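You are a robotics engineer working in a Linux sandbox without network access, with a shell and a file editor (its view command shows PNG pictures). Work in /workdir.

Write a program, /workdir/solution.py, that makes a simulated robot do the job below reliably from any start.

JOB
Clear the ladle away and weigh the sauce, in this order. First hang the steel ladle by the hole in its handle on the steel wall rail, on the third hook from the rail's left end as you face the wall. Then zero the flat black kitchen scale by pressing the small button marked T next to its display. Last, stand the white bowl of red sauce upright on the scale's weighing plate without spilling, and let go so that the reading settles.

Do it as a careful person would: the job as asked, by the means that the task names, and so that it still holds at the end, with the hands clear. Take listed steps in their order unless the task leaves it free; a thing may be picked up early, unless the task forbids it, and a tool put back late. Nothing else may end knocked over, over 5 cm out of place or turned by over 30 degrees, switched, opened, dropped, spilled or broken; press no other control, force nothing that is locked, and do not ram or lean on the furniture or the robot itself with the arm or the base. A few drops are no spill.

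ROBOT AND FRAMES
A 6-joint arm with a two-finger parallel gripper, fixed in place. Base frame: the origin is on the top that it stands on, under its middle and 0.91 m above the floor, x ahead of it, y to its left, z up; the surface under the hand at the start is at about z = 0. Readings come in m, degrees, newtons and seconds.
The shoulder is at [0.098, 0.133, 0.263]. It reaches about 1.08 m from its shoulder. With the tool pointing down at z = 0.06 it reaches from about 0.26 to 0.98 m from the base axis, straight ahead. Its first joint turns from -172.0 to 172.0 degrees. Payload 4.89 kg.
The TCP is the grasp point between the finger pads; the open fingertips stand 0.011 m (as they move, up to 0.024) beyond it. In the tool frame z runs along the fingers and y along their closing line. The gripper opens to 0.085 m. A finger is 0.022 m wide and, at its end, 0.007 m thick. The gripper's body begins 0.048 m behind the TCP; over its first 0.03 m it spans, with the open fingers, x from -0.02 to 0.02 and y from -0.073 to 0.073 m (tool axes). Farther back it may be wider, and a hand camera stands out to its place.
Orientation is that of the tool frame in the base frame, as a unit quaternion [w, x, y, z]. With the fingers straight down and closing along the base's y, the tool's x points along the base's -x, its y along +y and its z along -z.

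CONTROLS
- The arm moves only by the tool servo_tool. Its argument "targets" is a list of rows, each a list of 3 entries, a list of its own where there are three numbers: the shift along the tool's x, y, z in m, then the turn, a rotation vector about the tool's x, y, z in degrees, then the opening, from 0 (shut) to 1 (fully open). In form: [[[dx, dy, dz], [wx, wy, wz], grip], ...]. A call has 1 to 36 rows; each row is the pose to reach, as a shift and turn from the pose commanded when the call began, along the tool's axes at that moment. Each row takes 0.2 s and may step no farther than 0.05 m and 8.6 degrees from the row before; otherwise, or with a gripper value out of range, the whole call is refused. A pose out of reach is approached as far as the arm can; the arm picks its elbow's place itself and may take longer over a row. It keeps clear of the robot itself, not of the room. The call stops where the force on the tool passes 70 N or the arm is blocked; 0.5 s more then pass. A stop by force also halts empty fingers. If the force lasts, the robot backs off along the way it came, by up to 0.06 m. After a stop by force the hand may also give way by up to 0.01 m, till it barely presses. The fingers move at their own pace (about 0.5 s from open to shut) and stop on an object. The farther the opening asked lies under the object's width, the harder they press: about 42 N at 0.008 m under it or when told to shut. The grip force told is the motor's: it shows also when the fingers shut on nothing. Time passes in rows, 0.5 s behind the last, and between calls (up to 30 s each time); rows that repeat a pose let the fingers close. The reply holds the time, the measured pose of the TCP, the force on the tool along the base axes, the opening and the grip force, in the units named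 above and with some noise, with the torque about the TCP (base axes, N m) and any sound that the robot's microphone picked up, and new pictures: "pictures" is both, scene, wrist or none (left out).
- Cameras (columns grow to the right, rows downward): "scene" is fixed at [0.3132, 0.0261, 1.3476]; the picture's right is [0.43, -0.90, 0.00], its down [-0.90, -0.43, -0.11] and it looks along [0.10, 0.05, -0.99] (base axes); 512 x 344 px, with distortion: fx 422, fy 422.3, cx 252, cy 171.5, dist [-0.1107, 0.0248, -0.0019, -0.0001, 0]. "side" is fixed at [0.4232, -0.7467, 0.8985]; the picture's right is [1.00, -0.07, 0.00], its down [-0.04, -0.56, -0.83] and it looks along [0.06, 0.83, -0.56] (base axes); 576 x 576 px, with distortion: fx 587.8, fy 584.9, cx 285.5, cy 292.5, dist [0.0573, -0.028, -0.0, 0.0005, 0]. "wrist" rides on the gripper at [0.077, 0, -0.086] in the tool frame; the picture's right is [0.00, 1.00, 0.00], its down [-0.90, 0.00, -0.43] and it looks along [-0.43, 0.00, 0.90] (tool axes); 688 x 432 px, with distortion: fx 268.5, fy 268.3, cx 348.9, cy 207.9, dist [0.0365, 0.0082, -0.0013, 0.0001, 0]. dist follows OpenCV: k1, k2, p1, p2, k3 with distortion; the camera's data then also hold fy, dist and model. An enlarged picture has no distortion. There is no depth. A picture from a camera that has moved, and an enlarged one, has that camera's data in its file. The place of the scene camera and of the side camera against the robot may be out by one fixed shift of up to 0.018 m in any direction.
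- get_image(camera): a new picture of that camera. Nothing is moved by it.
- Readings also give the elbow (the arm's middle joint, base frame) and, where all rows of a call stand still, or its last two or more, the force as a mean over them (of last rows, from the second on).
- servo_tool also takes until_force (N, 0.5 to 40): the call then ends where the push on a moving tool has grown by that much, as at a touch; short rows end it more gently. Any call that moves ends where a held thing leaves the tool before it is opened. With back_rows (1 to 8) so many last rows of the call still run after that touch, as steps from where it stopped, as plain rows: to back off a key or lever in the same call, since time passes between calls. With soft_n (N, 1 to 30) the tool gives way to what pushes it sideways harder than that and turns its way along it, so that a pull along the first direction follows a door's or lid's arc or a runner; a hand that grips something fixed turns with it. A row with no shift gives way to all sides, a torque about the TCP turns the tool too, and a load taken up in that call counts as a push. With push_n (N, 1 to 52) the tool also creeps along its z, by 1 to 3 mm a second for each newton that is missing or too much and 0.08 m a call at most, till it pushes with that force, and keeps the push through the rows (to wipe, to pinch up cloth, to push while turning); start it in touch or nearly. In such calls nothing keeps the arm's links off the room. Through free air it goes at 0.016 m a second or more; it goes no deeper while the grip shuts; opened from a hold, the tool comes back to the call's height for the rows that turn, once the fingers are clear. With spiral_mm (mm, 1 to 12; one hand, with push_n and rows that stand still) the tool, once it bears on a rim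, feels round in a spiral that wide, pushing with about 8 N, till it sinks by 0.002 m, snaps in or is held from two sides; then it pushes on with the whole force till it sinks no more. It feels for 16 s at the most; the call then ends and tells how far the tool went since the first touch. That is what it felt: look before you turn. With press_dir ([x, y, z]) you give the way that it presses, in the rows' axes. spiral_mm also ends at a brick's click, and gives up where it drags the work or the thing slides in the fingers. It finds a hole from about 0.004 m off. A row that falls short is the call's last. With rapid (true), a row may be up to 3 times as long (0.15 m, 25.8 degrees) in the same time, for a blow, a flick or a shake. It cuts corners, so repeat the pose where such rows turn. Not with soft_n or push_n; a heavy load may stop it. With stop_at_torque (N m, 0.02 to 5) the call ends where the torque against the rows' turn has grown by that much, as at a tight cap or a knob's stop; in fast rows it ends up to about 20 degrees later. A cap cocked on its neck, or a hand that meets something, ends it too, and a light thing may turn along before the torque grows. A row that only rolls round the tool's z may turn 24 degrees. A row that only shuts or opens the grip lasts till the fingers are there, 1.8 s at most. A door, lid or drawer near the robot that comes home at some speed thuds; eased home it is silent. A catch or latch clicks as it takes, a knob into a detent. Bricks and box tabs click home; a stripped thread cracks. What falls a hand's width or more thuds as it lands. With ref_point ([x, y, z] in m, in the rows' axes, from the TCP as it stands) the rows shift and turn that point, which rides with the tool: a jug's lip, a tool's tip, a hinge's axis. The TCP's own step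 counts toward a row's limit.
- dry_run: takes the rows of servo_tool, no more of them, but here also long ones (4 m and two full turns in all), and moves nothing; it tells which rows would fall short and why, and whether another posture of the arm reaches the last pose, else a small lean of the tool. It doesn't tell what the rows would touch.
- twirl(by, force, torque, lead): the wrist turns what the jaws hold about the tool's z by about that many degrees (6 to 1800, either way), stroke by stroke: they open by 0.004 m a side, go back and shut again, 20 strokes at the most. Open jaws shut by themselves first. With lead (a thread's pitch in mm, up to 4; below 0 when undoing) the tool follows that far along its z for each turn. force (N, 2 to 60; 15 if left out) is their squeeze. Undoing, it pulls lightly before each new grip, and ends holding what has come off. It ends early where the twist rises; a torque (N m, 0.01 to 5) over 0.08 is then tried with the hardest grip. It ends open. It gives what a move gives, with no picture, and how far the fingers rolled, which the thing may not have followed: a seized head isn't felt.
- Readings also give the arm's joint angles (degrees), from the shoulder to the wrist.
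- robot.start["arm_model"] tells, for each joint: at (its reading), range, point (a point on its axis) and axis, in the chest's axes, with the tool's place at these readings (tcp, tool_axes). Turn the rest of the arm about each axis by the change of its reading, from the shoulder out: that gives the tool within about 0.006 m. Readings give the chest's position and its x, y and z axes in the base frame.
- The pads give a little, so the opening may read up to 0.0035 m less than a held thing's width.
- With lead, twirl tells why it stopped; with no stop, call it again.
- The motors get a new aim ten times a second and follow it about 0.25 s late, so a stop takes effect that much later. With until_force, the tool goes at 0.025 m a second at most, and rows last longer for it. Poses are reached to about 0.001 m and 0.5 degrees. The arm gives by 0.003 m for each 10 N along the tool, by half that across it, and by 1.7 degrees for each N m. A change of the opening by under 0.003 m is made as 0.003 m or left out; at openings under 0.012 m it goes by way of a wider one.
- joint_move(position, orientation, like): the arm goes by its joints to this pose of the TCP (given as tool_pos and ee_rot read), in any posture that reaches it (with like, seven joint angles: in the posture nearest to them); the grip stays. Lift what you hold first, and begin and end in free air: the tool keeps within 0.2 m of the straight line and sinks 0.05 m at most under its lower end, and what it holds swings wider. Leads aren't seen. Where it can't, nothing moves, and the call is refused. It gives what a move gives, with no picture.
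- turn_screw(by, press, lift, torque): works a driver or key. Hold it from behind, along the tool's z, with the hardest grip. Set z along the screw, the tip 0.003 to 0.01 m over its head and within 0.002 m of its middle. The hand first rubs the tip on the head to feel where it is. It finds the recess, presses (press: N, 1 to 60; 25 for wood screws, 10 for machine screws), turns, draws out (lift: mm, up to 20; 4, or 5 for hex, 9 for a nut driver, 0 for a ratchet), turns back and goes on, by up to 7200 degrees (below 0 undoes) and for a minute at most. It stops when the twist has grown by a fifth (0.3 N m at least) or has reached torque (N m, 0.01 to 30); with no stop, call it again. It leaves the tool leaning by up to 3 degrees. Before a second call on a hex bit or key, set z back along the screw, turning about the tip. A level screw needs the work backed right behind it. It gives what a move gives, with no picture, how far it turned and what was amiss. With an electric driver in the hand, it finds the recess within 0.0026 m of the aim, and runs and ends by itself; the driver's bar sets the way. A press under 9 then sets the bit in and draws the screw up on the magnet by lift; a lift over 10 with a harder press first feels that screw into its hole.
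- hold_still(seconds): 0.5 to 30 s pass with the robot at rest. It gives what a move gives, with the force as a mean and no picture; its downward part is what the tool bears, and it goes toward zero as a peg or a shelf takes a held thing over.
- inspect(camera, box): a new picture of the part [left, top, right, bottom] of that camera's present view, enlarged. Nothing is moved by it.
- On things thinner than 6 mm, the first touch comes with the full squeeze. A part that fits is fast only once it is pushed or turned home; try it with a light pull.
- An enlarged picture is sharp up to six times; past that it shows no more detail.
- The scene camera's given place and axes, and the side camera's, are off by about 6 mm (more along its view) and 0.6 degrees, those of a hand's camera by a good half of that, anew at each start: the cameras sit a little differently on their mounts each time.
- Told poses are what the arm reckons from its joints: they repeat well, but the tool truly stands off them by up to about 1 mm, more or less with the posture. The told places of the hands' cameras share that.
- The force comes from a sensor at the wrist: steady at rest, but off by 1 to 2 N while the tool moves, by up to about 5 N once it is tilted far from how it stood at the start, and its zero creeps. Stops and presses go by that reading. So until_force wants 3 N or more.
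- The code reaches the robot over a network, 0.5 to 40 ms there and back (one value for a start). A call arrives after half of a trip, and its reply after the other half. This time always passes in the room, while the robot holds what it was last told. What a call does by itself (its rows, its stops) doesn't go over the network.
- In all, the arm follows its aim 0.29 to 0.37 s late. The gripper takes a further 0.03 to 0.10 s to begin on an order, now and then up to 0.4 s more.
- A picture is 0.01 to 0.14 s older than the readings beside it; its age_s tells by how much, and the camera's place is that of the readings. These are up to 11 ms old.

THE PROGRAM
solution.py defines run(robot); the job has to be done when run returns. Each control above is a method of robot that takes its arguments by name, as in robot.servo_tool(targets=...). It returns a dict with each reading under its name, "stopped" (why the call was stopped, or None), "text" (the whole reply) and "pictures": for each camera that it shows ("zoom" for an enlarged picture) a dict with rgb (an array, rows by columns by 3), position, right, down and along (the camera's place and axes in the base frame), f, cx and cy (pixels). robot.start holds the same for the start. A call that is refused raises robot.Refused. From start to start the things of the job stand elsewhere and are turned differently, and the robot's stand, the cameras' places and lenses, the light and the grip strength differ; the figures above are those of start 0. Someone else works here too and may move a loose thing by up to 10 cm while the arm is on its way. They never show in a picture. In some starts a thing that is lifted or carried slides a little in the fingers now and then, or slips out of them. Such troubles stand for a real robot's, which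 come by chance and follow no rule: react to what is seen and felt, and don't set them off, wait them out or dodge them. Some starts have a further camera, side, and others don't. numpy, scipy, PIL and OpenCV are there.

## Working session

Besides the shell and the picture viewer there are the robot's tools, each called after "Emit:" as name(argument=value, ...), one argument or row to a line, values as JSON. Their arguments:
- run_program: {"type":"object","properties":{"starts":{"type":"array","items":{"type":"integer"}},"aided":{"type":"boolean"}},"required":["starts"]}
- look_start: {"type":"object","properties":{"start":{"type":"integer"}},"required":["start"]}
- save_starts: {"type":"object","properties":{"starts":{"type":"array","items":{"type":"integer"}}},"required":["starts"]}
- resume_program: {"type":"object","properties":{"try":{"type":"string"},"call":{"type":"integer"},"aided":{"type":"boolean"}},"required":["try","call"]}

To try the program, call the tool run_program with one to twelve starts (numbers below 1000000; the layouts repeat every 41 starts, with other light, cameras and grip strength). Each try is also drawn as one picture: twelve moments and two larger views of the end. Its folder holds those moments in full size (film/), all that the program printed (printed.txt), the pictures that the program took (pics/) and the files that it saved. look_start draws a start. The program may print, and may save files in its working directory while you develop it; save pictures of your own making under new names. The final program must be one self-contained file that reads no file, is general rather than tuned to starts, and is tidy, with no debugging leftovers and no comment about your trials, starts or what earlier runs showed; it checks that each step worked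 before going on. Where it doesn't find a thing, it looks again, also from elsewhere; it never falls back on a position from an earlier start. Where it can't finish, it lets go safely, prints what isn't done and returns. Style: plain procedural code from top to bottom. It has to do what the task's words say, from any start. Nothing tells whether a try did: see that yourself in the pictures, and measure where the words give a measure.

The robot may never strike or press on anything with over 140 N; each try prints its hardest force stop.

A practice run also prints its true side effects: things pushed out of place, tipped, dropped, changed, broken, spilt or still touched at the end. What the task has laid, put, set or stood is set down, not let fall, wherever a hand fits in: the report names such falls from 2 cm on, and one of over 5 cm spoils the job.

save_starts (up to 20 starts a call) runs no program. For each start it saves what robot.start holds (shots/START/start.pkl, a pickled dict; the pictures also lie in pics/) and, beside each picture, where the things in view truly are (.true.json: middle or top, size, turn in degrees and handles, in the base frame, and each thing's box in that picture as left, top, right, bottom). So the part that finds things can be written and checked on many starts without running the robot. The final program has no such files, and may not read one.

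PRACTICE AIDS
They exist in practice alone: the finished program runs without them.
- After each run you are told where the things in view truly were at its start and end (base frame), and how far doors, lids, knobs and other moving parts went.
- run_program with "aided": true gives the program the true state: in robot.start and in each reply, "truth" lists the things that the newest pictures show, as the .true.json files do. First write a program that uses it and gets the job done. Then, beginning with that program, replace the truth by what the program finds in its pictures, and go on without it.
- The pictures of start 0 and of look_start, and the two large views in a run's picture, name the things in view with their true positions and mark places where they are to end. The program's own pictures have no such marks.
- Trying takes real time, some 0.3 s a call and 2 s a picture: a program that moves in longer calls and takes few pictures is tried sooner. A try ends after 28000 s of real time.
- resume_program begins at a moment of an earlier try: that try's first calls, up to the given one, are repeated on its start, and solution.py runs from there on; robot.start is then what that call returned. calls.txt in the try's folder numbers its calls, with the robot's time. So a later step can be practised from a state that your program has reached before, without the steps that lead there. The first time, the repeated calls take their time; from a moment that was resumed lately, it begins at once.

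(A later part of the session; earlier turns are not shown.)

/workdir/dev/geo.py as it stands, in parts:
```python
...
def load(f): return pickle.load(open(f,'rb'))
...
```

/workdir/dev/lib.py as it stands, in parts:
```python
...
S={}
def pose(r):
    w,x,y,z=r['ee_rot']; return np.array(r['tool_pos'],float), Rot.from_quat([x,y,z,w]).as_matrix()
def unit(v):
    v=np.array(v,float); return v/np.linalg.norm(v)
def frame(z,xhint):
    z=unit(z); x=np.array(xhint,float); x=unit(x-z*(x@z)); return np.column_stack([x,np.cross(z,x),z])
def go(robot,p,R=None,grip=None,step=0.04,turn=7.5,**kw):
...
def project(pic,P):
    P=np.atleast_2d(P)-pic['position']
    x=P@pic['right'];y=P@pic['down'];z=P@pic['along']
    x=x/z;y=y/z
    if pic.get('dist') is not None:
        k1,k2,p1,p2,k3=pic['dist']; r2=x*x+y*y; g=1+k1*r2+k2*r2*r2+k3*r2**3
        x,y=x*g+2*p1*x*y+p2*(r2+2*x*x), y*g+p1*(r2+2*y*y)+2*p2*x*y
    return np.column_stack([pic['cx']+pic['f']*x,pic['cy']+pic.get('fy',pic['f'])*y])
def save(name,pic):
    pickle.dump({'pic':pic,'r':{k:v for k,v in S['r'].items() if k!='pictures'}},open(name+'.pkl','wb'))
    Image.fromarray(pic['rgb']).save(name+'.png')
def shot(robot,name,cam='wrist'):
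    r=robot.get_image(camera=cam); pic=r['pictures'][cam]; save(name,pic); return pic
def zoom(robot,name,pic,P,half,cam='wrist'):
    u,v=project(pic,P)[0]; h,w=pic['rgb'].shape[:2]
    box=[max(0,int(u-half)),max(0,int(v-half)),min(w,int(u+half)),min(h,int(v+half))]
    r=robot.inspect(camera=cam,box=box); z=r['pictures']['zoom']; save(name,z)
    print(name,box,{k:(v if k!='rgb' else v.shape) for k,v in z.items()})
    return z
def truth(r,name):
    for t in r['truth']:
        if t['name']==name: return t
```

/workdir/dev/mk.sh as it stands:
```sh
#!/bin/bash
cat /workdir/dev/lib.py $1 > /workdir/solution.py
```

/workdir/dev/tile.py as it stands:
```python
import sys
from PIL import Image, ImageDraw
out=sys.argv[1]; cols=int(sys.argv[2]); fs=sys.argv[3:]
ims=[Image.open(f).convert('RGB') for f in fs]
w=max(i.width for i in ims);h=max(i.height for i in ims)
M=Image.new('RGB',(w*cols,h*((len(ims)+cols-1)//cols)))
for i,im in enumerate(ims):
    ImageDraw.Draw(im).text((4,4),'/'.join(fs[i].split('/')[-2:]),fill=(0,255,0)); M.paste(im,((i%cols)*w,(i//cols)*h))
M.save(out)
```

Emit:
resume_program(
  try="008_start9",
  call=53,
  aided=true,
)

```text
start 9: the program ran to its end; ended at 77 s after 36 calls; force stops 0; side effects: none; picture: runs/009_start9/film.png
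truly, at the start (base frame, m): sauce ladle middle [0.426, 0.146, 0.03], turned -139.0 degrees; third utensil rail hook top [0.4, 0.289, 0.515], turned 0.0 degrees; kitchen scale tare button middle [0.868, -0.186, 0.019], slid to -0.0 (shut 0.0, open 0.002); small bowl middle [0.571, -0.067, 0.034], turned 166.0 degrees; kitchen scale pan top [0.813, -0.082, 0.018], turned 0.0 degrees; left wall cupboard door middle [0.65, 0.027, 0.969], turned to 0.0 degrees (shut 0.0, open 108.0)
truly, at the end (base frame, m): sauce ladle middle [0.41, 0.294, 0.421], turned 127.0 degrees; third utensil rail hook top [0.4, 0.289, 0.515], turned 0.0 degrees; kitchen scale tare button middle [0.868, -0.186, 0.019], slid to -0.0 (shut 0.0, open 0.002); small bowl middle [0.569, -0.102, 0.034], turned -168.0 degrees; kitchen scale pan top [0.813, -0.082, 0.018], turned 0.0 degrees; blender lid middle [0.8, 0.208, 0.362], turned 0.0 degrees
truly, parts that move: kitchen scale tare button slides from 0 (shut) to 2 (open) mm: -0 at the start, -0 to -0 on the way, -0 at the end; left wall cupboard door turns from 0 (shut) to 108 (open) degrees: 0 at the start, 0 to 0 on the way, 0 at the end; top kitchen unit drawer slides from 0 (shut) to 475 (open) mm: 0 at the start, 0 to 0 on the way, 0 at the end; blender drive turns from 0 (shut) to 180 (open) degrees: -0 at the start, -0 to -0 on the way, -0 at the end; blender speed dial turns from 0 (shut) to 120 (open) degrees: 0 at the start, 0 to 0 on the way, 0 at the end; second kitchen unit drawer slides from 0 (shut) to 475 (open) mm: 0 at the start, 0 to 0 on the way, 0 at the end
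[-0.0634, -0.6917, -0.7194]), 'along': array([ 0.0657,  0.7164, -0.6946]), 'f': 3731.6, 'cx': 716.5, 'cy': 1016.1, 'age_s': 0.068, 'rgb': (576, 576, 3)}
time: 65.4
tool_pos: [0.4024, 0.2782, 0.4706]
ee_rot: [-0.467, 0.623, 0.529, 0.339]
force: [2.9, -1.0, 3.0]
mean force: [2.9, -1.09, 2.78]
wrist_torque: [-0.22, 0.11, 0.16]
width: 0.0035
gripper_force: 32.8
joint angles: [-13.6, -17.2, 0.0, 114.8, 56.6, 26.4, 59.6]
elbow: [-0.061, 0.036, 0.669]
chest position: [0.0001, -0.0001, 0.2629]
chest axes: [[1.0, 0.0, 0.0], [0.0, 1.0, 0.0], [0.0, 0.0, 1.0]]
curl [0.40078755 0.29051825 0.52481384]
go [0.4024 0.2782 0.4706] err mm [-0.4  0.  -0.3] deg 0.53 q [-13.5, -17.1, 0.0, 114.6, 56.5, 26.7, 59.0] F [1.9, 0.3, 1.6] w 0.0128 stop None
 ([0.41, 0.294, 0.421], 127.0, 92, [[0.401, 0.292, 0.46]], 'in tool', array([-38.,  18.,  31.]))
a3s [136, 81, 256, 201] {'position': array([ 0.4512, -0.9433,  1.2479]), 'right': array([ 0.9958, -0.0913,  0.    ]), 'down': array([-0.0634, -0.6917, -0.7194]), 'along': array([ 0.0657,  0.7164, -0.6946]), 'f': 3731.6, 'cx': 716.5, 'cy': 1016.1, 'age_s': 0.066, 'rgb': (576, 576, 3)}
go [0.4024 0.2782 0.4706] err mm [-0.3  0.  -0.4] deg 0.37 q [-13.7, -16.8, 0.0, 114.6, 55.4, 26.4, 57.9] F [1.9, 0.3, 1.4] w 0.038 stop None
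 ([0.41, 0.294, 0.421], 127.0, 92, [[0.401, 0.292, 0.46]], 'in tool', array([-38.,  19.,  30.]))
go [0.4076 0.2124 0.494 ] err mm [-0.5  0.2  0.3] deg 0.18 q [-23.9, -15.2, 0.0, 107.8, 39.4, 33.9, 45.3] F [1.9, 0.5, 1.5] w 0.038 stop None
 ([0.41, 0.294, 0.421], 127.0, 92, [[0.401, 0.292, 0.46]], 'in tool', array([-39.,  19., 101.]))
a4s [136, 81, 256, 201] {'position': array([ 0.4512, -0.9433,  1.2479]), 'right': array([ 0.9958, -0.0913,  0.    ]), 'down': array([-0.0634, -0.6917, -0.7194]), 'along': array([ 0.0657,  0.7164, -0.6946]), 'f': 3731.6, 'cx': 716.5, 'cy': 1016.1, 'age_s': 0.094, 'rgb': (576, 576, 3)}
 ([0.41, 0.294, 0.421], 127.0, 92, [[0.401, 0.292, 0.46]], 'in tool', array([-39.,  19., 101.]))
go [0.4   0.089 0.485] err mm [ 0.  -0.3  0.7] deg 0.5 q [-45.0, -9.8, 0.0, 107.3, 23.8, 45.7, 11.3] F [2.5, 0.9, 1.4] w 0.0853 stop None
 ([0.41, 0.294, 0.421], 127.0, 92, [[0.401, 0.292, 0.46]], 'in tool', array([-23.,   8., 214.]))
a5s [136, 81, 256, 201] {'position': array([ 0.4512, -0.9433,  1.2479]), 'right': array([ 0.9958, -0.0913,  0.    ]), 'down': array([-0.0634, -0.6917, -0.7194]), 'along': array([ 0.0657,  0.7164, -0.6946]), 'f': 3731.6, 'cx': 716.5, 'cy': 1016.1, 'age_s': 0.073, 'rgb': (576, 576, 3)}
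```

```bash
cd /workdir; grep -v "^a.s" runs/009_start9/printed.txt | head -8; d=runs/009_start9; python dev/tile.py dev/a.png 3 $d/a0.png $d/a1.png $d/a2.png $d/a3.png $d/a4.png $d/a5.png $d/a1s.png $d/a2s.png $d/a5s.png
```

```text
go [0.4016 0.2317 0.4788] err mm [-0.1 -0.1 -0.3] deg 0.22 q [-21.3, -16.5, 0.0, 111.5, 44.1, 31.7, 48.0] F [1.8, 0.0, 0.4] w 0.0035 stop None
 ([0.414, 0.239, 0.443], -110.0, 91, [[0.404, 0.241, 0.482]], 'in tool', array([-28.,  20.,  18.]))
go [0.4016 0.2782 0.4788] err mm [ 0.3 -0.4 -0.7] deg 0.29 q [-13.8, -17.5, 0.0, 113.8, 54.9, 26.3, 58.7] F [1.9, 0.2, 0.7] w 0.0035 stop None
 ([0.414, 0.284, 0.443], -110.0, 91, [[0.404, 0.287, 0.482]], 'in tool', array([-28.,  19.,  17.]))
go [0.4016 0.2782 0.4458] err mm [ 1.  -0.1 24.7] deg 0.41 q [-13.6, -17.2, 0.0, 114.8, 56.6, 26.3, 59.6] F [3.0, -1.1, 2.9] w 0.0035 stop stopped in row 5: the force on the tool changed by as much as was asked; the commanded pose now lies on the row's line, as far along as the tool got
 ([0.412, 0.294, 0.421], 111.0, 91, [[0.402, 0.292, 0.46]], 'in tool', array([-38.,  20.,  31.]))
time: 65.4
tool_pos: [0.4024, 0.2782, 0.4706]
```

View /workdir/dev/a.png

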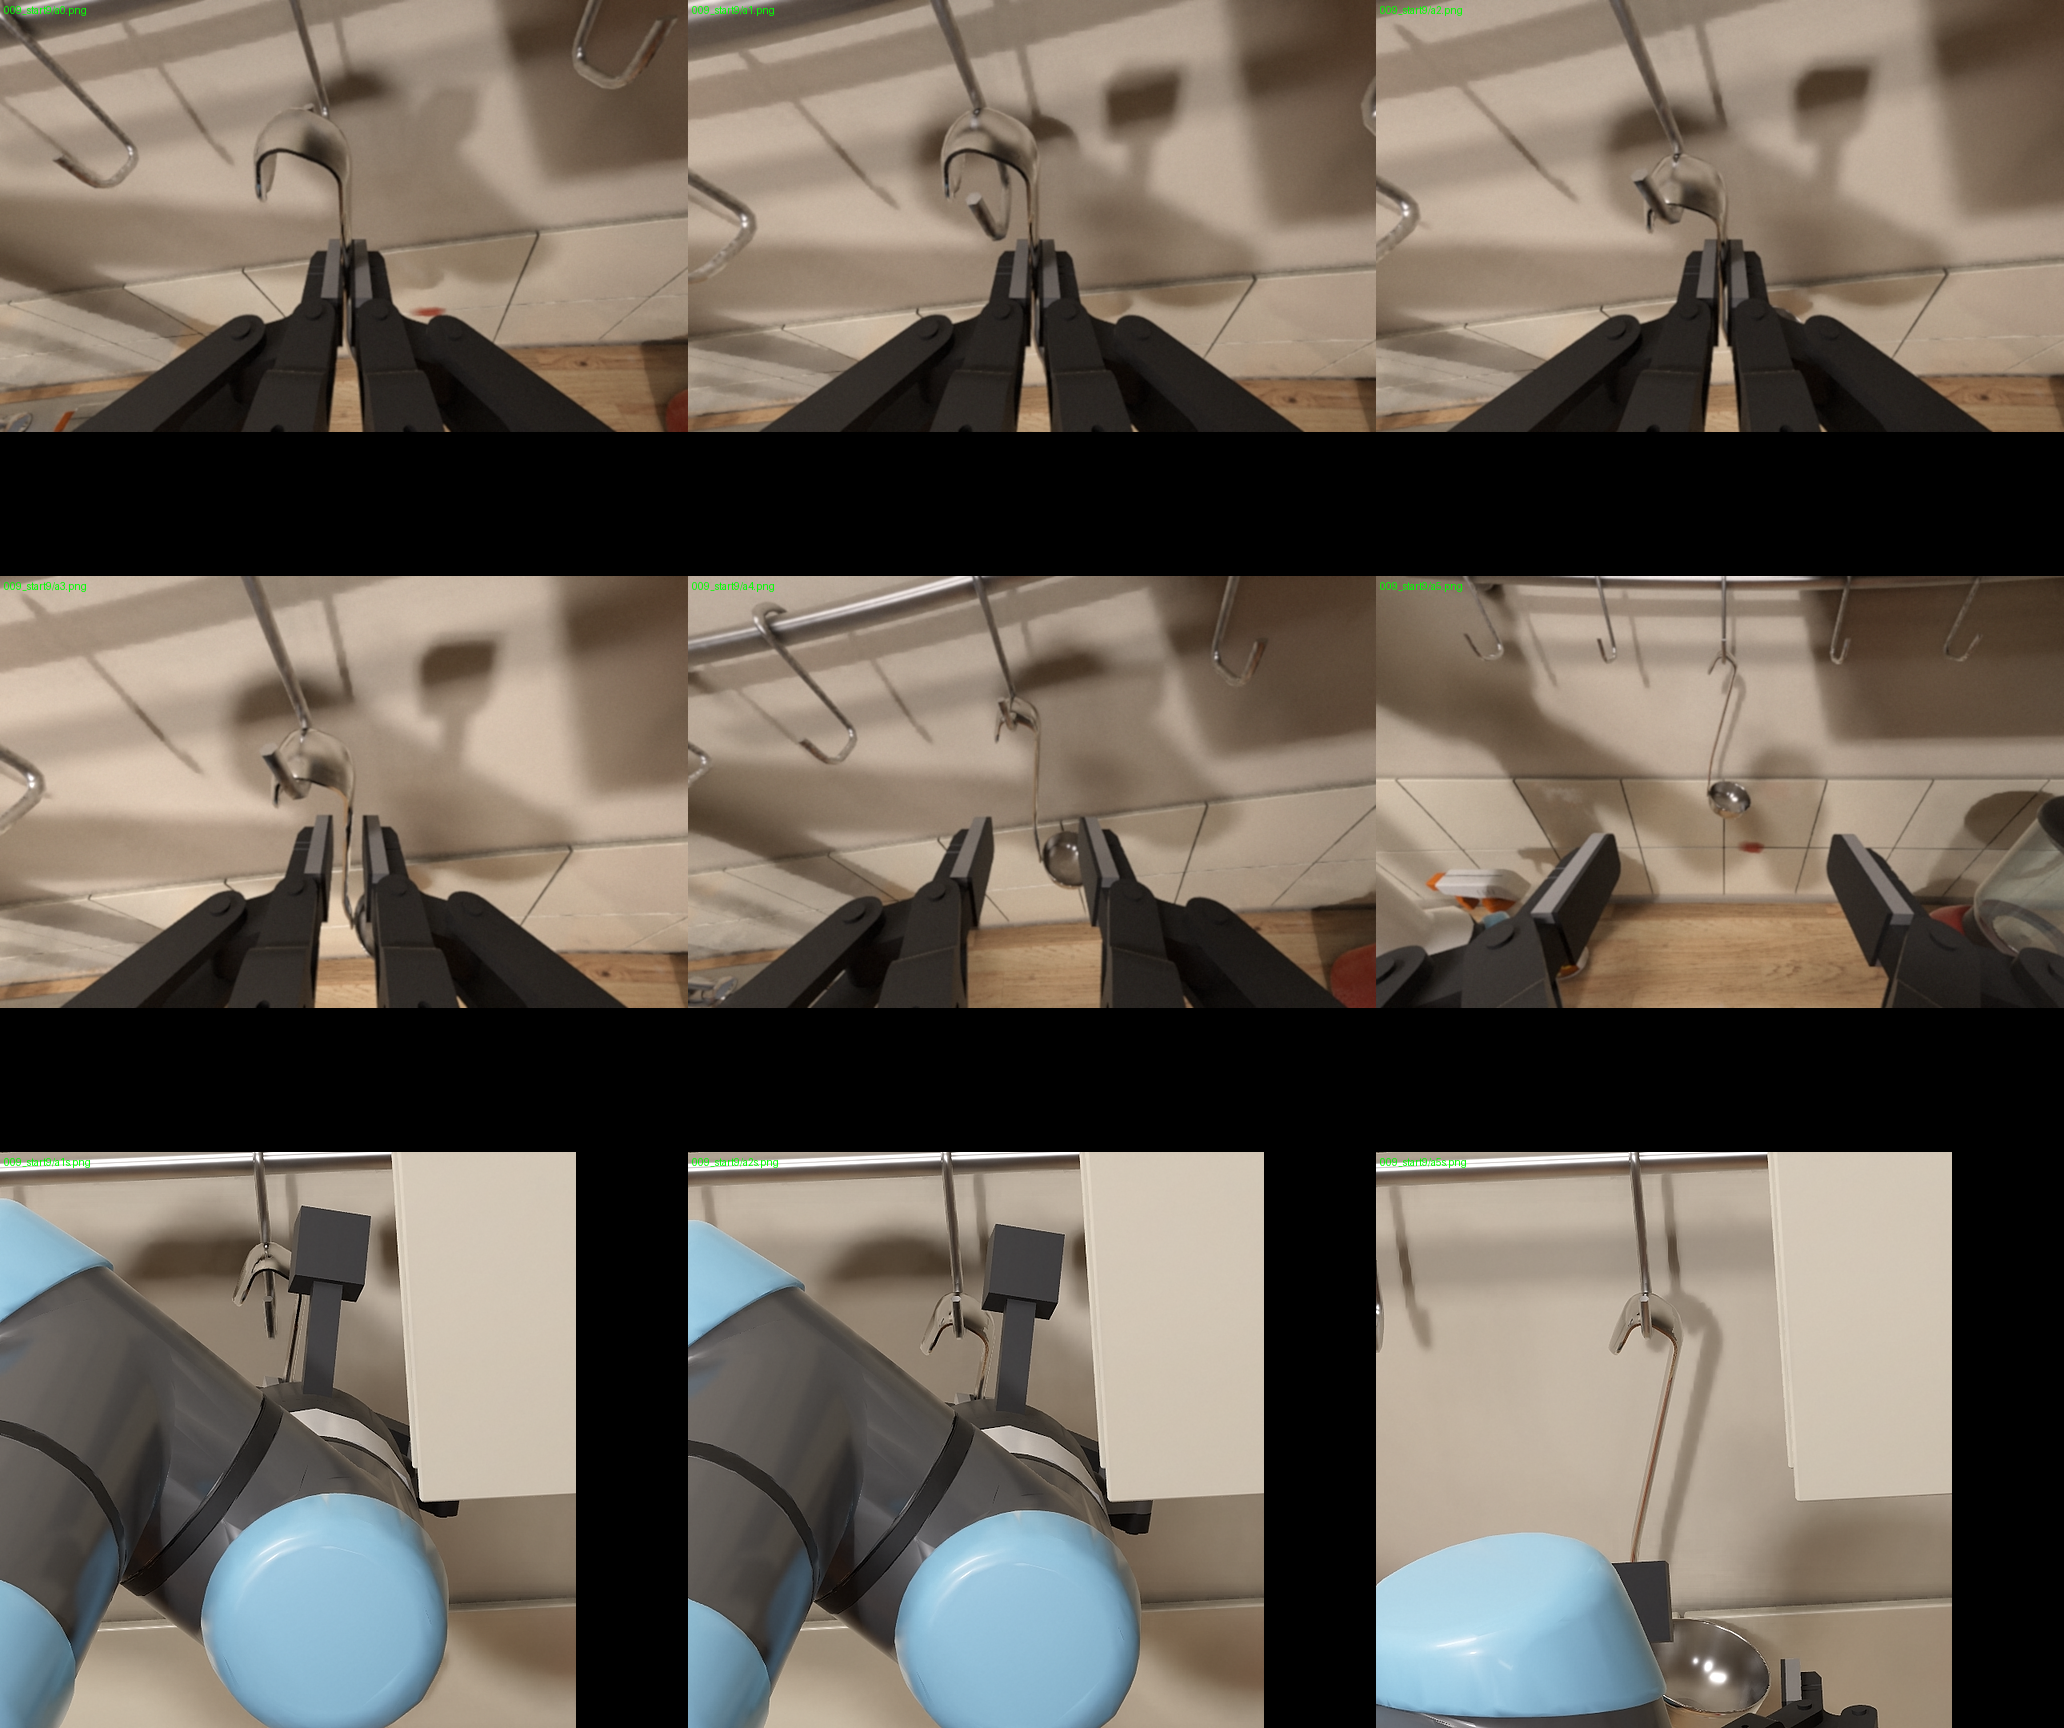

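```bash
cd /workdir; cat > dev/e6.py <<'E'
def rv(axis,deg): return Rot.from_rotvec(unit(axis)*np.radians(deg)).as_matrix()
def run(robot):
    S['r']=robot.hold_still(seconds=0.5); S['grip']=0
    H=np.array([0.4,0.289,0.515]); b=np.radians(20)
    def lad(tag=''):
        r=robot.get_image(camera='wrist'); L=truth(r,'sauce ladle'); p,R=pose(S['r'])
        print(tag,L and (L['centre'],L['yaw'],L['tilt'],L['handles'],'in tool',np.round((np.array(L['centre'])-p)@R*1000)))
    R=rv([0,1,0],12.6)@frame([0,np.cos(b),-np.sin(b)],[0,0,1])
    c=np.array([0.0536,-0.0134,-0.0064])
    def at(P,**k): return go(robot,np.array(P)-R@c,R,**k)
    at([H[0],H[1]-0.045,0.533]); lad()
    at([H[0],H[1]-0.001,0.533],step=0.005,until_force=4); lad()
    for z in np.arange(0.529,0.499,-0.004):
        r=at([H[0],H[1]-0.001,z],step=0.004,until_force=3); lad()
        if r['stopped']: break
    shot(robot,'a2')
    p,_=pose(r); print('curl',p+R@c)
    go(robot,p,R,grip=0.45); lad()
    go(robot,p-0.1*R[:,2],R,step=0.02); lad()
    D=frame([0,0,-1],[0,1,0])
    go(robot,[0.42,0.0,0.3],frame([0,0.3,-1],[0,1,0]),grip=0)
    B=np.array([0.569,-0.102,0.034]); T=np.array([0.868,-0.186,0.021])
    sp=robot.get_image(camera='side')['pictures']['side']; zoom(robot,'bs',sp,B,45,'side')
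    go(robot,[0.6,-0.1,0.25],D); 
    go(robot,T+[0,0,0.1],D); pic=shot(robot,'t0'); zoom(robot,'t0z',pic,T,70)
    go(robot,T+[0,0,0.04],D); pic=shot(robot,'t1'); zoom(robot,'t1z',pic,T,100)
    r=go(robot,T+[0,0,0.015],D,step=0.003,until_force=6); print(r['text']); r=robot.get_image(camera='wrist'); print(truth(r,'kitchen scale tare button')); save('t2',r['pictures']['wrist'])
    go(robot,T+[0,0,0.1],D); pic=shot(robot,'t3'); zoom(robot,'t3z',pic,T,70)
    # low view of the bowl
    Rv=frame([0,0.75,-0.66],[0,-1,0])
    go(robot,[0.6,-0.3,0.2],frame([0,0.3,-1],[1,0,0]),grip=1)
    go(robot,[B[0],-0.33,0.05],Rv); pic=shot(robot,'b1'); zoom(robot,'b1z',pic,B,100)
E
dev/mk.sh dev/e6.py
```

```text
(no output)
```

Emit:
resume_program(
  try="008_start9",
  call=53,
  aided=true,
)

```text
start 9: the program ran to its end; ended at 90 s after 39 calls; force stops 0; side effects: none; picture: runs/010_start9/film.png
truly, at the start (base frame, m): sauce ladle middle [0.426, 0.146, 0.03], turned -139.0 degrees; third utensil rail hook top [0.4, 0.289, 0.515], turned 0.0 degrees; kitchen scale tare button middle [0.868, -0.186, 0.019], slid to -0.0 (shut 0.0, open 0.002); small bowl middle [0.571, -0.067, 0.034], turned 166.0 degrees; kitchen scale pan top [0.813, -0.082, 0.018], turned 0.0 degrees; left wall cupboard door middle [0.65, 0.027, 0.969], turned to 0.0 degrees (shut 0.0, open 108.0)
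truly, at the end (base frame, m): sauce ladle middle [0.409, 0.295, 0.42], turned 140.0 degrees; third utensil rail hook top [0.4, 0.289, 0.515], turned 0.0 degrees; kitchen scale tare button middle [0.868, -0.186, 0.019], slid to -0.0 (shut 0.0, open 0.002); small bowl middle [0.569, -0.102, 0.034], turned -168.0 degrees; kitchen scale pan top [0.813, -0.082, 0.018], turned 0.0 degrees; kitchen scale middle [0.813, -0.1, 0.009], turned 0.0 degrees
truly, parts that move: kitchen scale tare button slides from 0 (shut) to 2 (open) mm: -0 at the start, -0 to 1.6 on the way, -0 at the end; left wall cupboard door turns from 0 (shut) to 108 (open) degrees: 0 at the start, 0 to 0 on the way, 0 at the end; top kitchen unit drawer slides from 0 (shut) to 475 (open) mm: 0 at the start, 0 to 0 on the way, 0 at the end; blender speed dial turns from 0 (shut) to 120 (open) degrees: 0 at the start, 0 to 0 on the way, 0 at the end; blender drive turns from 0 (shut) to 180 (open) degrees: -0 at the start, -0 to -0 on the way, -0 at the end; stand mixer beater turns from 0 (shut) to 180 (open) degrees: 0 at the start, 0 to 0 on the way, 0 at the end; kitchen unit cupboard drawer slides from 0 (shut) to 475 (open) mm: 0 at the start, 0 to 0 on the way, 0 at the end; stand mixer head turns from 0 (shut) to 50 (open) degrees: 0 at the start, 0 to 0 on the way, 0 at the end
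)}
go [ 0.868 -0.186  0.061] err mm [ 0.3 -0.5  0.5] deg 0.26 q [-22.3, 59.7, 0.0, 56.7, 116.5, 89.8, 67.6] F [0.0, 0.0, 0.4] w 0.0 stop None
t1z [248, 133, 448, 333] {'position': array([ 0.8675, -0.1104,  0.1482]), 'right': array([1.    , 0.0011, 0.0042]), 'down': array([-8.000e-04, -9.042e-01,  4.270e-01]), 'along': array([ 0.0043, -0.427 , -0.9042]), 'f': 584.2, 'cx': 345.8, 'cy': 162.4, 'age_s': 0.025, 'rgb': (433, 688, 3)}
go [ 0.868 -0.186  0.036] err mm [-0.3 -0.6  6.7] deg 0.32 q [-22.2, 61.1, 0.0, 56.9, 118.1, 90.3, 67.8] F [0.1, -0.2, 2.4] w 0.0 stop stopped in row 9: the force on the tool changed by as much as was asked; the commanded pose now lies on the row's line, as far along as the tool got
time: 82.0
tool_pos: [0.8677, -0.1866, 0.0427]
ee_rot: [0.002, 0.707, 0.707, -0.002]
force: [0.1, -0.2, 2.4]
wrist_torque: [0.04, 0.02, 0.03]
width: 0.0
gripper_force: 27.5
joint angles: [-22.2, 61.1, 0.0, 56.9, 118.1, 90.3, 67.8]
elbow: [0.4071, -0.134, 0.469]
joints allow a turn about the tool's z of: [100.0, -240.0]
chest position: [0.0001, -0.0001, 0.2629]
chest axes: [[1.0, 0.0, 0.0001], [0.0, 1.0, 0.0], [-0.0001, 0.0, 1.0]]
heard: click
stopped in row 9: the force on the tool changed by as much as was asked; the commanded pose now lies on the row's line, as far along as the tool got
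{'name': 'kitchen scale tare button', 'centre': [0.868, -0.186, 0.017], 'handles': [[0.868, -0.186, 0.019]], 'moves': 'slides', 'axis': [0.0, 0.0, -1.0], 'now': 0.0016, 'shut_open': [0.0, 0.002]}
go [ 0.868 -0.186  0.121] err mm [ 0.7  0.6 -0.4] deg 0.47 q [-22.3, 56.1, 0.0, 54.3, 110.0, 89.8, 67.7] F [-0.1, -0.2, -0.7] w 0.0 stop None
t3z [279, 124, 419, 264] {'position': array([ 0.8683, -0.1099,  0.2074]), 'right': array([ 1.    ,  0.001 , -0.0044]), 'down': array([ 0.0028, -0.9063,  0.4226]), 'along': array([-0.0036, -0.4226, -0.9062]), 'f': 833.0, 'cx': 343.7, 'cy': 259.2, 'age_s': 0.037, 'rgb': (433, 688, 3)}
go [ 0.6 -0.3  0.2] err mm [-0.7 -0.1  0. ] deg 0.22 q [-46.2, 27.6, 0.0, 90.9, 106.5, 78.5, 132.6] F [0.9, -0.1, -0.2] w 0.0853 stop None
go [ 0.569 -0.33   0.05 ] err mm [10.1 10.9 59.2] deg 38.23 q [-51.0, 43.3, 0.0, 79.9, 89.7, 73.5, 175.4] F [1.1, 0.3, 1.2] w 0.0853 stop None
b1z [176, 139, 376, 339] {'position': array([ 0.6337, -0.4171,  0.1375]), 'right': array([-0.7978, -0.5326, -0.2825]), 'down': array([-0.4866,  0.2923,  0.8232]), 'along': array([-0.3559,  0.7943, -0.4924]), 'f': 584.9, 'cx': 499.7, 'cy': 149.5, 'age_s': 0.025, 'rgb': (433, 688, 3)}
```

```bash
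cd /workdir; grep -v "^a.s" runs/010_start9/printed.txt | head -26 | cut -c1-260; d=runs/010_start9; python dev/tile.py dev/a.png 3 $d/a2.png $d/bs.png $d/b1z.png $d/t0.png $d/t0z.png $d/t1.png $d/t1z.png $d/t2.png $d/t3z.png
```

```text
go [0.4016 0.2317 0.4788] err mm [-0.1 -0.1 -0.2] deg 0.22 q [-21.3, -16.4, 0.0, 111.4, 44.0, 31.7, 47.9] F [1.7, 0.2, 0.1] w 0.0035 stop None
 ([0.414, 0.239, 0.443], -113.0, 91, [[0.404, 0.241, 0.482]], 'in tool', array([-28.,  20.,  18.]))
go [0.4016 0.2757 0.4788] err mm [ 0.2 -0.1 -0.7] deg 0.22 q [-14.1, -17.4, 0.0, 113.7, 54.1, 26.5, 57.9] F [1.6, -0.3, 0.6] w 0.0035 stop None
 ([0.414, 0.282, 0.443], -113.0, 91, [[0.404, 0.284, 0.482]], 'in tool', array([-28.,  20.,  17.]))
go [0.4016 0.2757 0.4748] err mm [0.3 0.  0.5] deg 0.31 q [-14.0, -17.4, 0.0, 114.0, 55.1, 26.8, 58.8] F [1.7, -0.1, 0.7] w 0.0035 stop None
 ([0.414, 0.282, 0.44], -113.0, 91, [[0.404, 0.284, 0.479]], 'in tool', array([-28.,  20.,  17.]))
go [0.4016 0.2757 0.4708] err mm [-0.  -0.3 -0.4] deg 0.42 q [-14.0, -17.0, 0.0, 114.5, 55.3, 26.9, 57.7] F [2.0, 0.2, 0.8] w 0.0035 stop None
 ([0.414, 0.282, 0.435], -103.0, 91, [[0.404, 0.285, 0.474]], 'in tool', array([-28.,  20.,  17.]))
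go [0.4016 0.2757 0.4668] err mm [-0.2 -0.2  0.2] deg 0.37 q [-14.1, -17.3, 0.0, 115.3, 56.4, 26.7, 58.4] F [1.7, 0.2, 1.0] w 0.0035 stop None
 ([0.414, 0.282, 0.432], -105.0, 91, [[0.404, 0.285, 0.471]], 'in tool', array([-27.,  20.,  17.]))
go [0.4016 0.2757 0.4628] err mm [0.5 0.8 0.2] deg 0.23 q [-13.9, -17.0, 0.0, 115.7, 56.8, 26.5, 58.5] F [1.9, 0.3, 0.6] w 0.0035 stop None
 ([0.414, 0.283, 0.428], -117.0, 91, [[0.404, 0.285, 0.466]], 'in tool', array([-27.,  19.,  17.]))
go [0.4016 0.2757 0.4588] err mm [-0.3 -0.5  0.2] deg 0.24 q [-14.0, -16.8, 0.0, 116.0, 56.7, 26.8, 57.9] F [1.5, 0.8, 1.3] w 0.0035 stop stopped in row 2: the force on the tool changed by as much as was asked; the commanded pose now lies on the row's line, as
 ([0.414, 0.282, 0.424], -117.0, 91, [[0.404, 0.284, 0.462]], 'in tool', array([-27.,  20.,  17.]))
curl [0.39968755 0.28751825 0.51321384]
go [0.4013 0.2752 0.459 ] err mm [0. 0. 0.] deg 0.27 q [-14.1, -16.8, 0.0, 116.0, 56.7, 26.8, 57.9] F [1.7, 0.1, 2.1] w 0.038 stop None
 ([0.409, 0.295, 0.42], 140.0, 94, [[0.401, 0.293, 0.459]], 'in tool', array([-27.,  16.,  31.]))
go [0.4088 0.1812 0.4924] err mm [-0.8  0.7  0.8] deg 0.21 q [-28.4, -14.0, 0.0, 106.5, 35.8, 37.8, 40.6] F [1.6, 0.8, 1.2] w 0.038 stop None
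 ([0.409, 0.295, 0.42], 140.0, 94, [[0.401, 0.293, 0.459]], 'in tool', array([-28.,  17., 131.]))
go [0.42 0.   0.3 ] err mm [-0.3 -0.4 -0.3] deg 0.21 q [-32.3, -17.9, 0.0, 125.7, 98.6, 76.1, 56.6] F [0.3, 0.2, 0.6] w 0.0 stop None
bs [262, 398, 352, 488] {'position': array([ 0.4512, -0.9433,  1.2479]), 'right': array([ 0.9958, -0.0913,  0.    ]), 'down': array([-0.0634, -0.6917, -0.7194]), 'along': array([ 0.0657,  0.7164, -0.6946]), 'f': 4980.1, 'cx': 150.5, 'cy': -678.2, 'age_s': 0.07
go [ 0.6  -0.1   0.25] err mm [0.5 0.1 0.5] deg 0.11 q [-24.6, 11.9, 0.0, 106.5, 118.5, 89.8, 65.3] F [-0.4, 0.1, -0.3] w 0.0 stop None
go [ 0.868 -0.186  0.121] err mm [ 0.1 -0.3 -0.1] deg 0.11 q [-22.3, 55.8, 0.0, 55.0, 110.8, 89.8, 67.7] F [-0.6, 0.0, -0.5] w 0.0 stop None
t0z [279, 123, 419, 263] {'position': array([ 0.867 , -0.1101,  0.2077]), 'right': array([1.0e+00, 8.0e-04, 3.9e-03]), 'down': array([-9.000e-04, -9.042e-01,  4.271e-01]), 'along': array([ 0.0038, -0.4271, -0.9042]), 'f': 833.0, 'cx': 343.7, 'cy': 262.2, 'age_
go [ 0.868 -0.186  0.061] err mm [ 0.3 -0.5  0.5] deg 0.26 q [-22.3, 59.7, 0.0, 56.7, 116.5, 89.8, 67.6] F [0.0, 0.0, 0.4] w 0.0 stop None
t1z [248, 133, 448, 333] {'position': array([ 0.8675, -0.1104,  0.1482]), 'right': array([1.    , 0.0011, 0.0042]), 'down': array([-8.000e-04, -9.042e-01,  4.270e-01]), 'along': array([ 0.0043, -0.427 , -0.9042]), 'f': 584.2, 'cx': 345.8, 'cy': 162.4, 'age_s':
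```

View /workdir/dev/a.png

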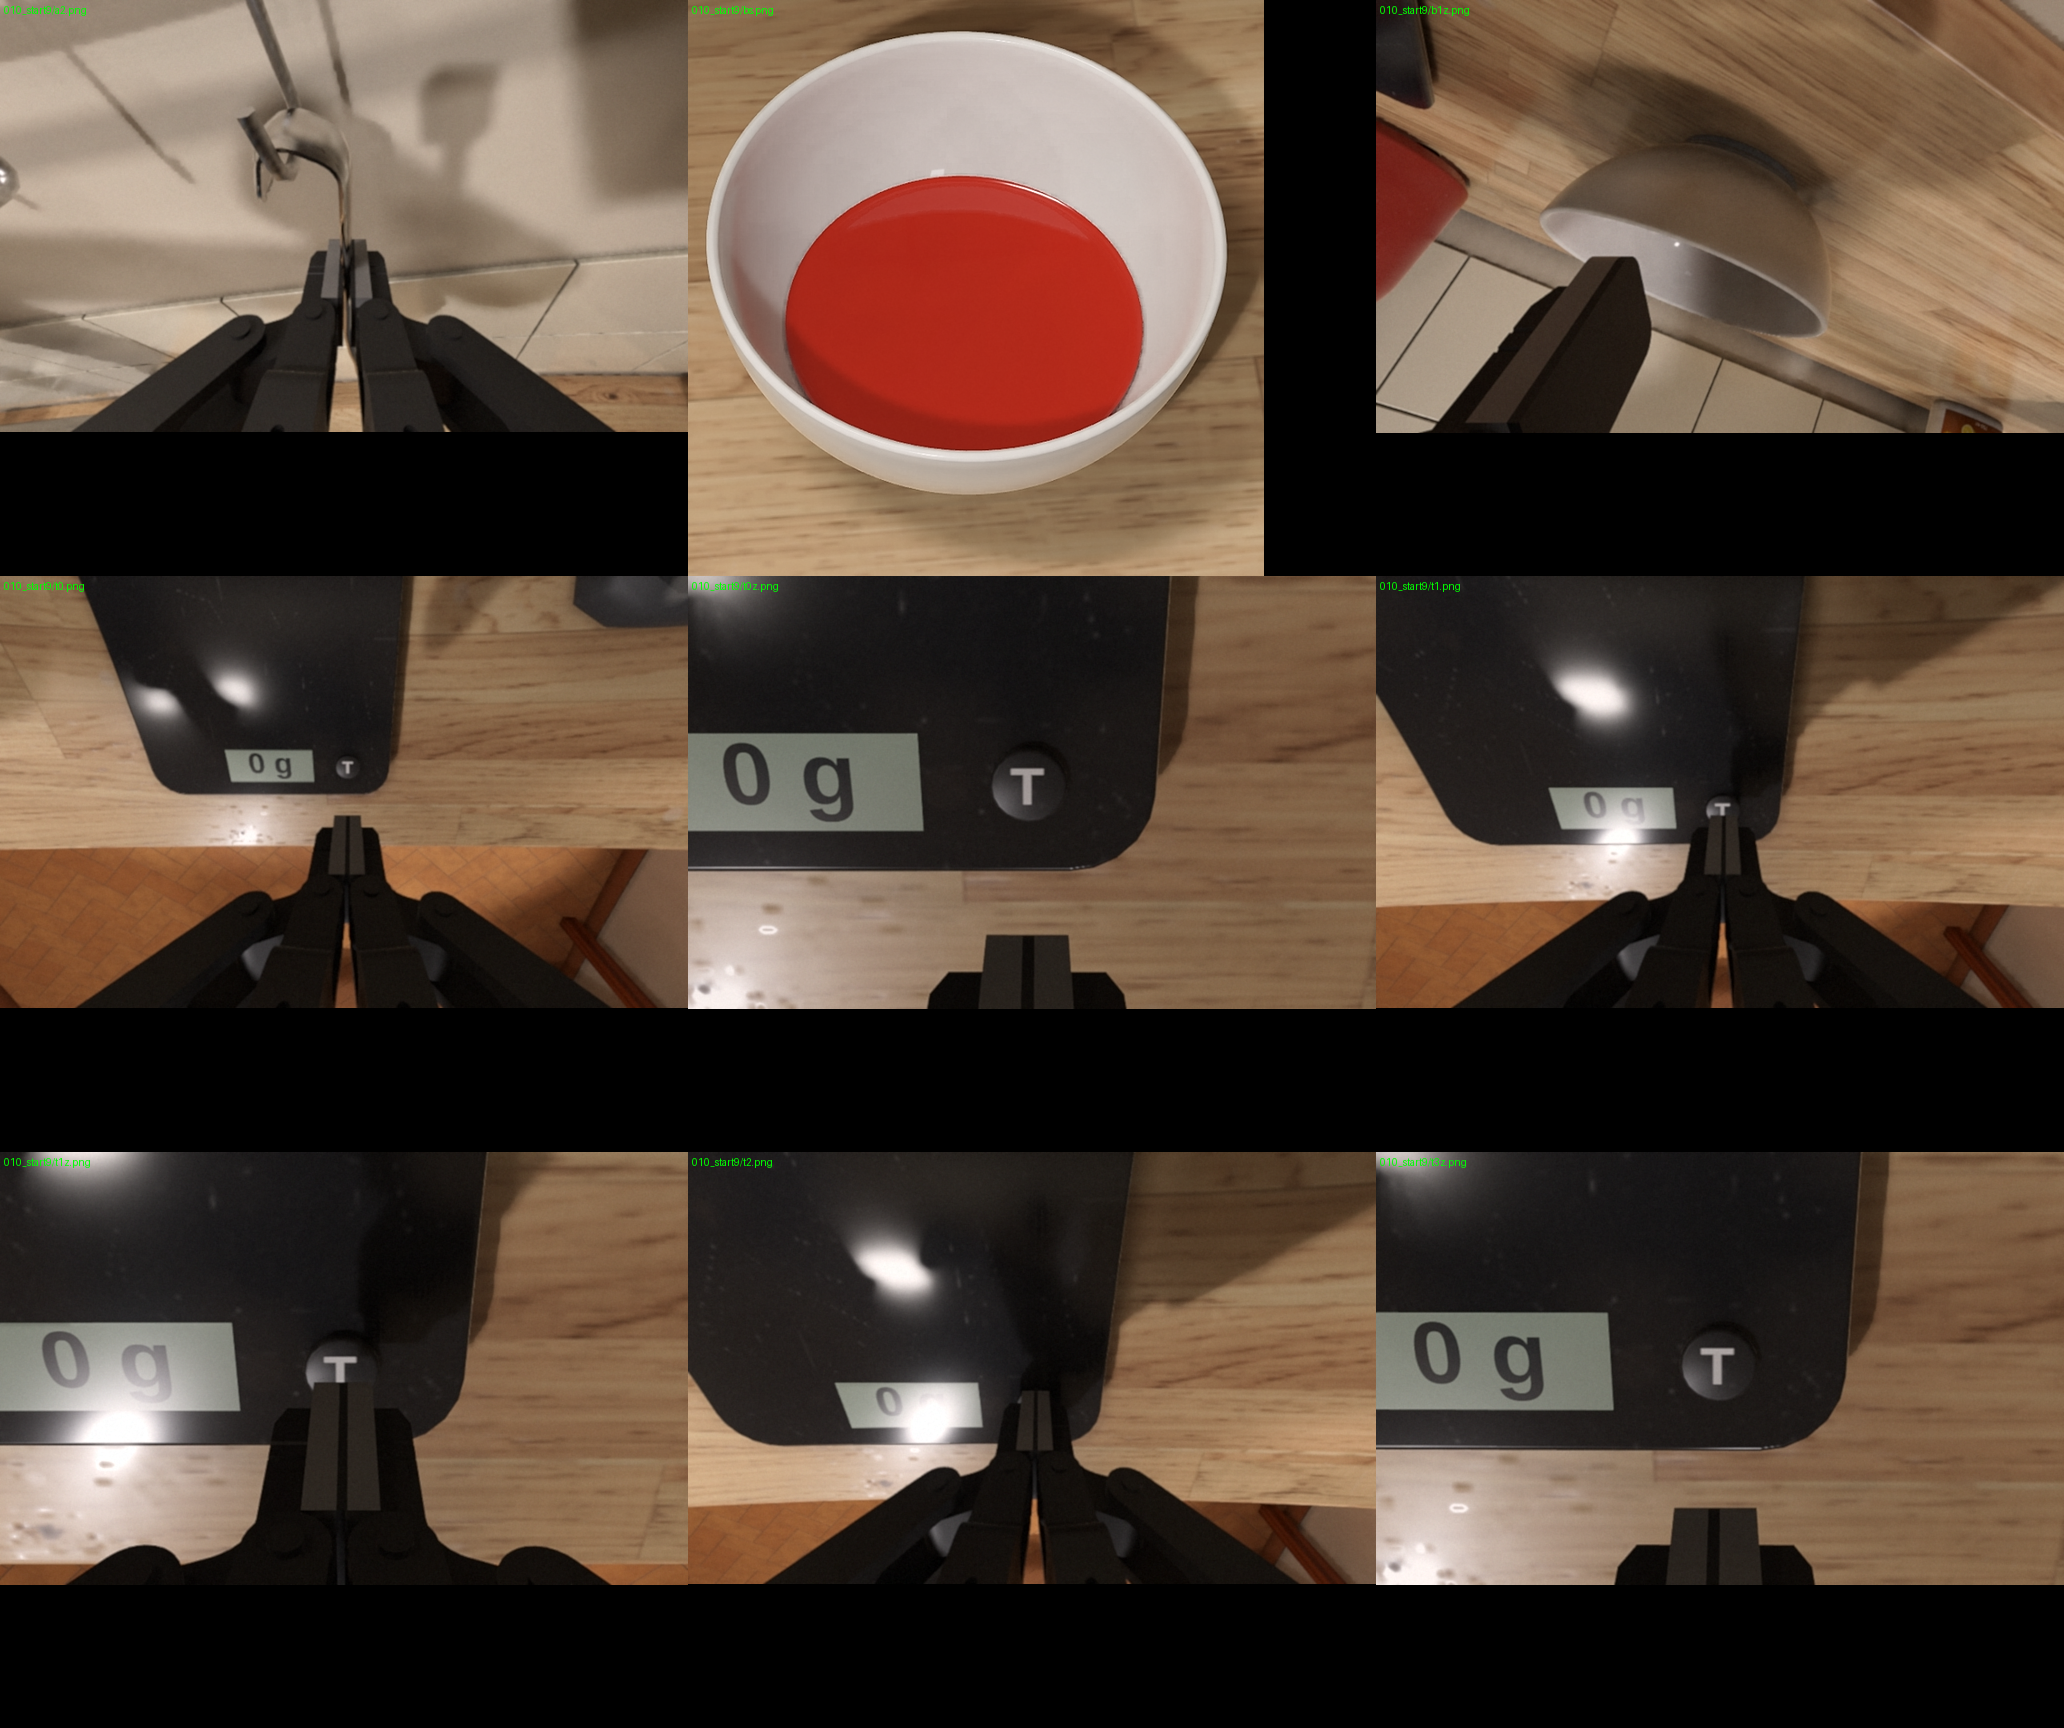

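```bash
cd /workdir; cat > dev/t1.py <<'E'
from geo import *
B=np.array([0.569,-0.102,0])
out=[]
for f,sh in (('b1z',(0,0,0)),('bs',(0,0,0))):
    pic=load(f'/workdir/runs/010_start9/{f}.pkl')['pic']; im=cv2.resize(pic['rgb'],None,fx=2,fy=2,interpolation=cv2.INTER_CUBIC)
    a=np.linspace(0,2*np.pi,200)
    def circ(r,z): return project(pic,B+np.stack([r*np.cos(a),r*np.sin(a),0*a+z],1))
    if f=='bs':
        u=circ(0.0745,0.067); off=np.array([(18+538)/2,(31+461)/2])-(u.max(0)+u.min(0))/2; print(off,u.max(0)-u.min(0))
    else: off=0
    prof=[(0.0745,0.067),(0.072,0.055),(0.067,0.04),(0.058,0.025),(0.045,0.013),(0.033,0.006),(0.033,0)] if f=='b1z' else [(0.0745,0.067),(0.071,0.067),(0.0525,0.028)]
    for r,z in prof:
        for p in (circ(r,z)+off)*2+0.5: cv2.circle(im,(int(p[0]),int(p[1])),1,(0,255,0),-1)
    Image.fromarray(im).save(f'/workdir/dev/{f}.png')
E
python dev/t1.py; python dev/tile.py dev/a.png 2 dev/b1z.png dev/bs.png
```

```text
[-13.6512  10.6463] [519.0989 428.6847]
```

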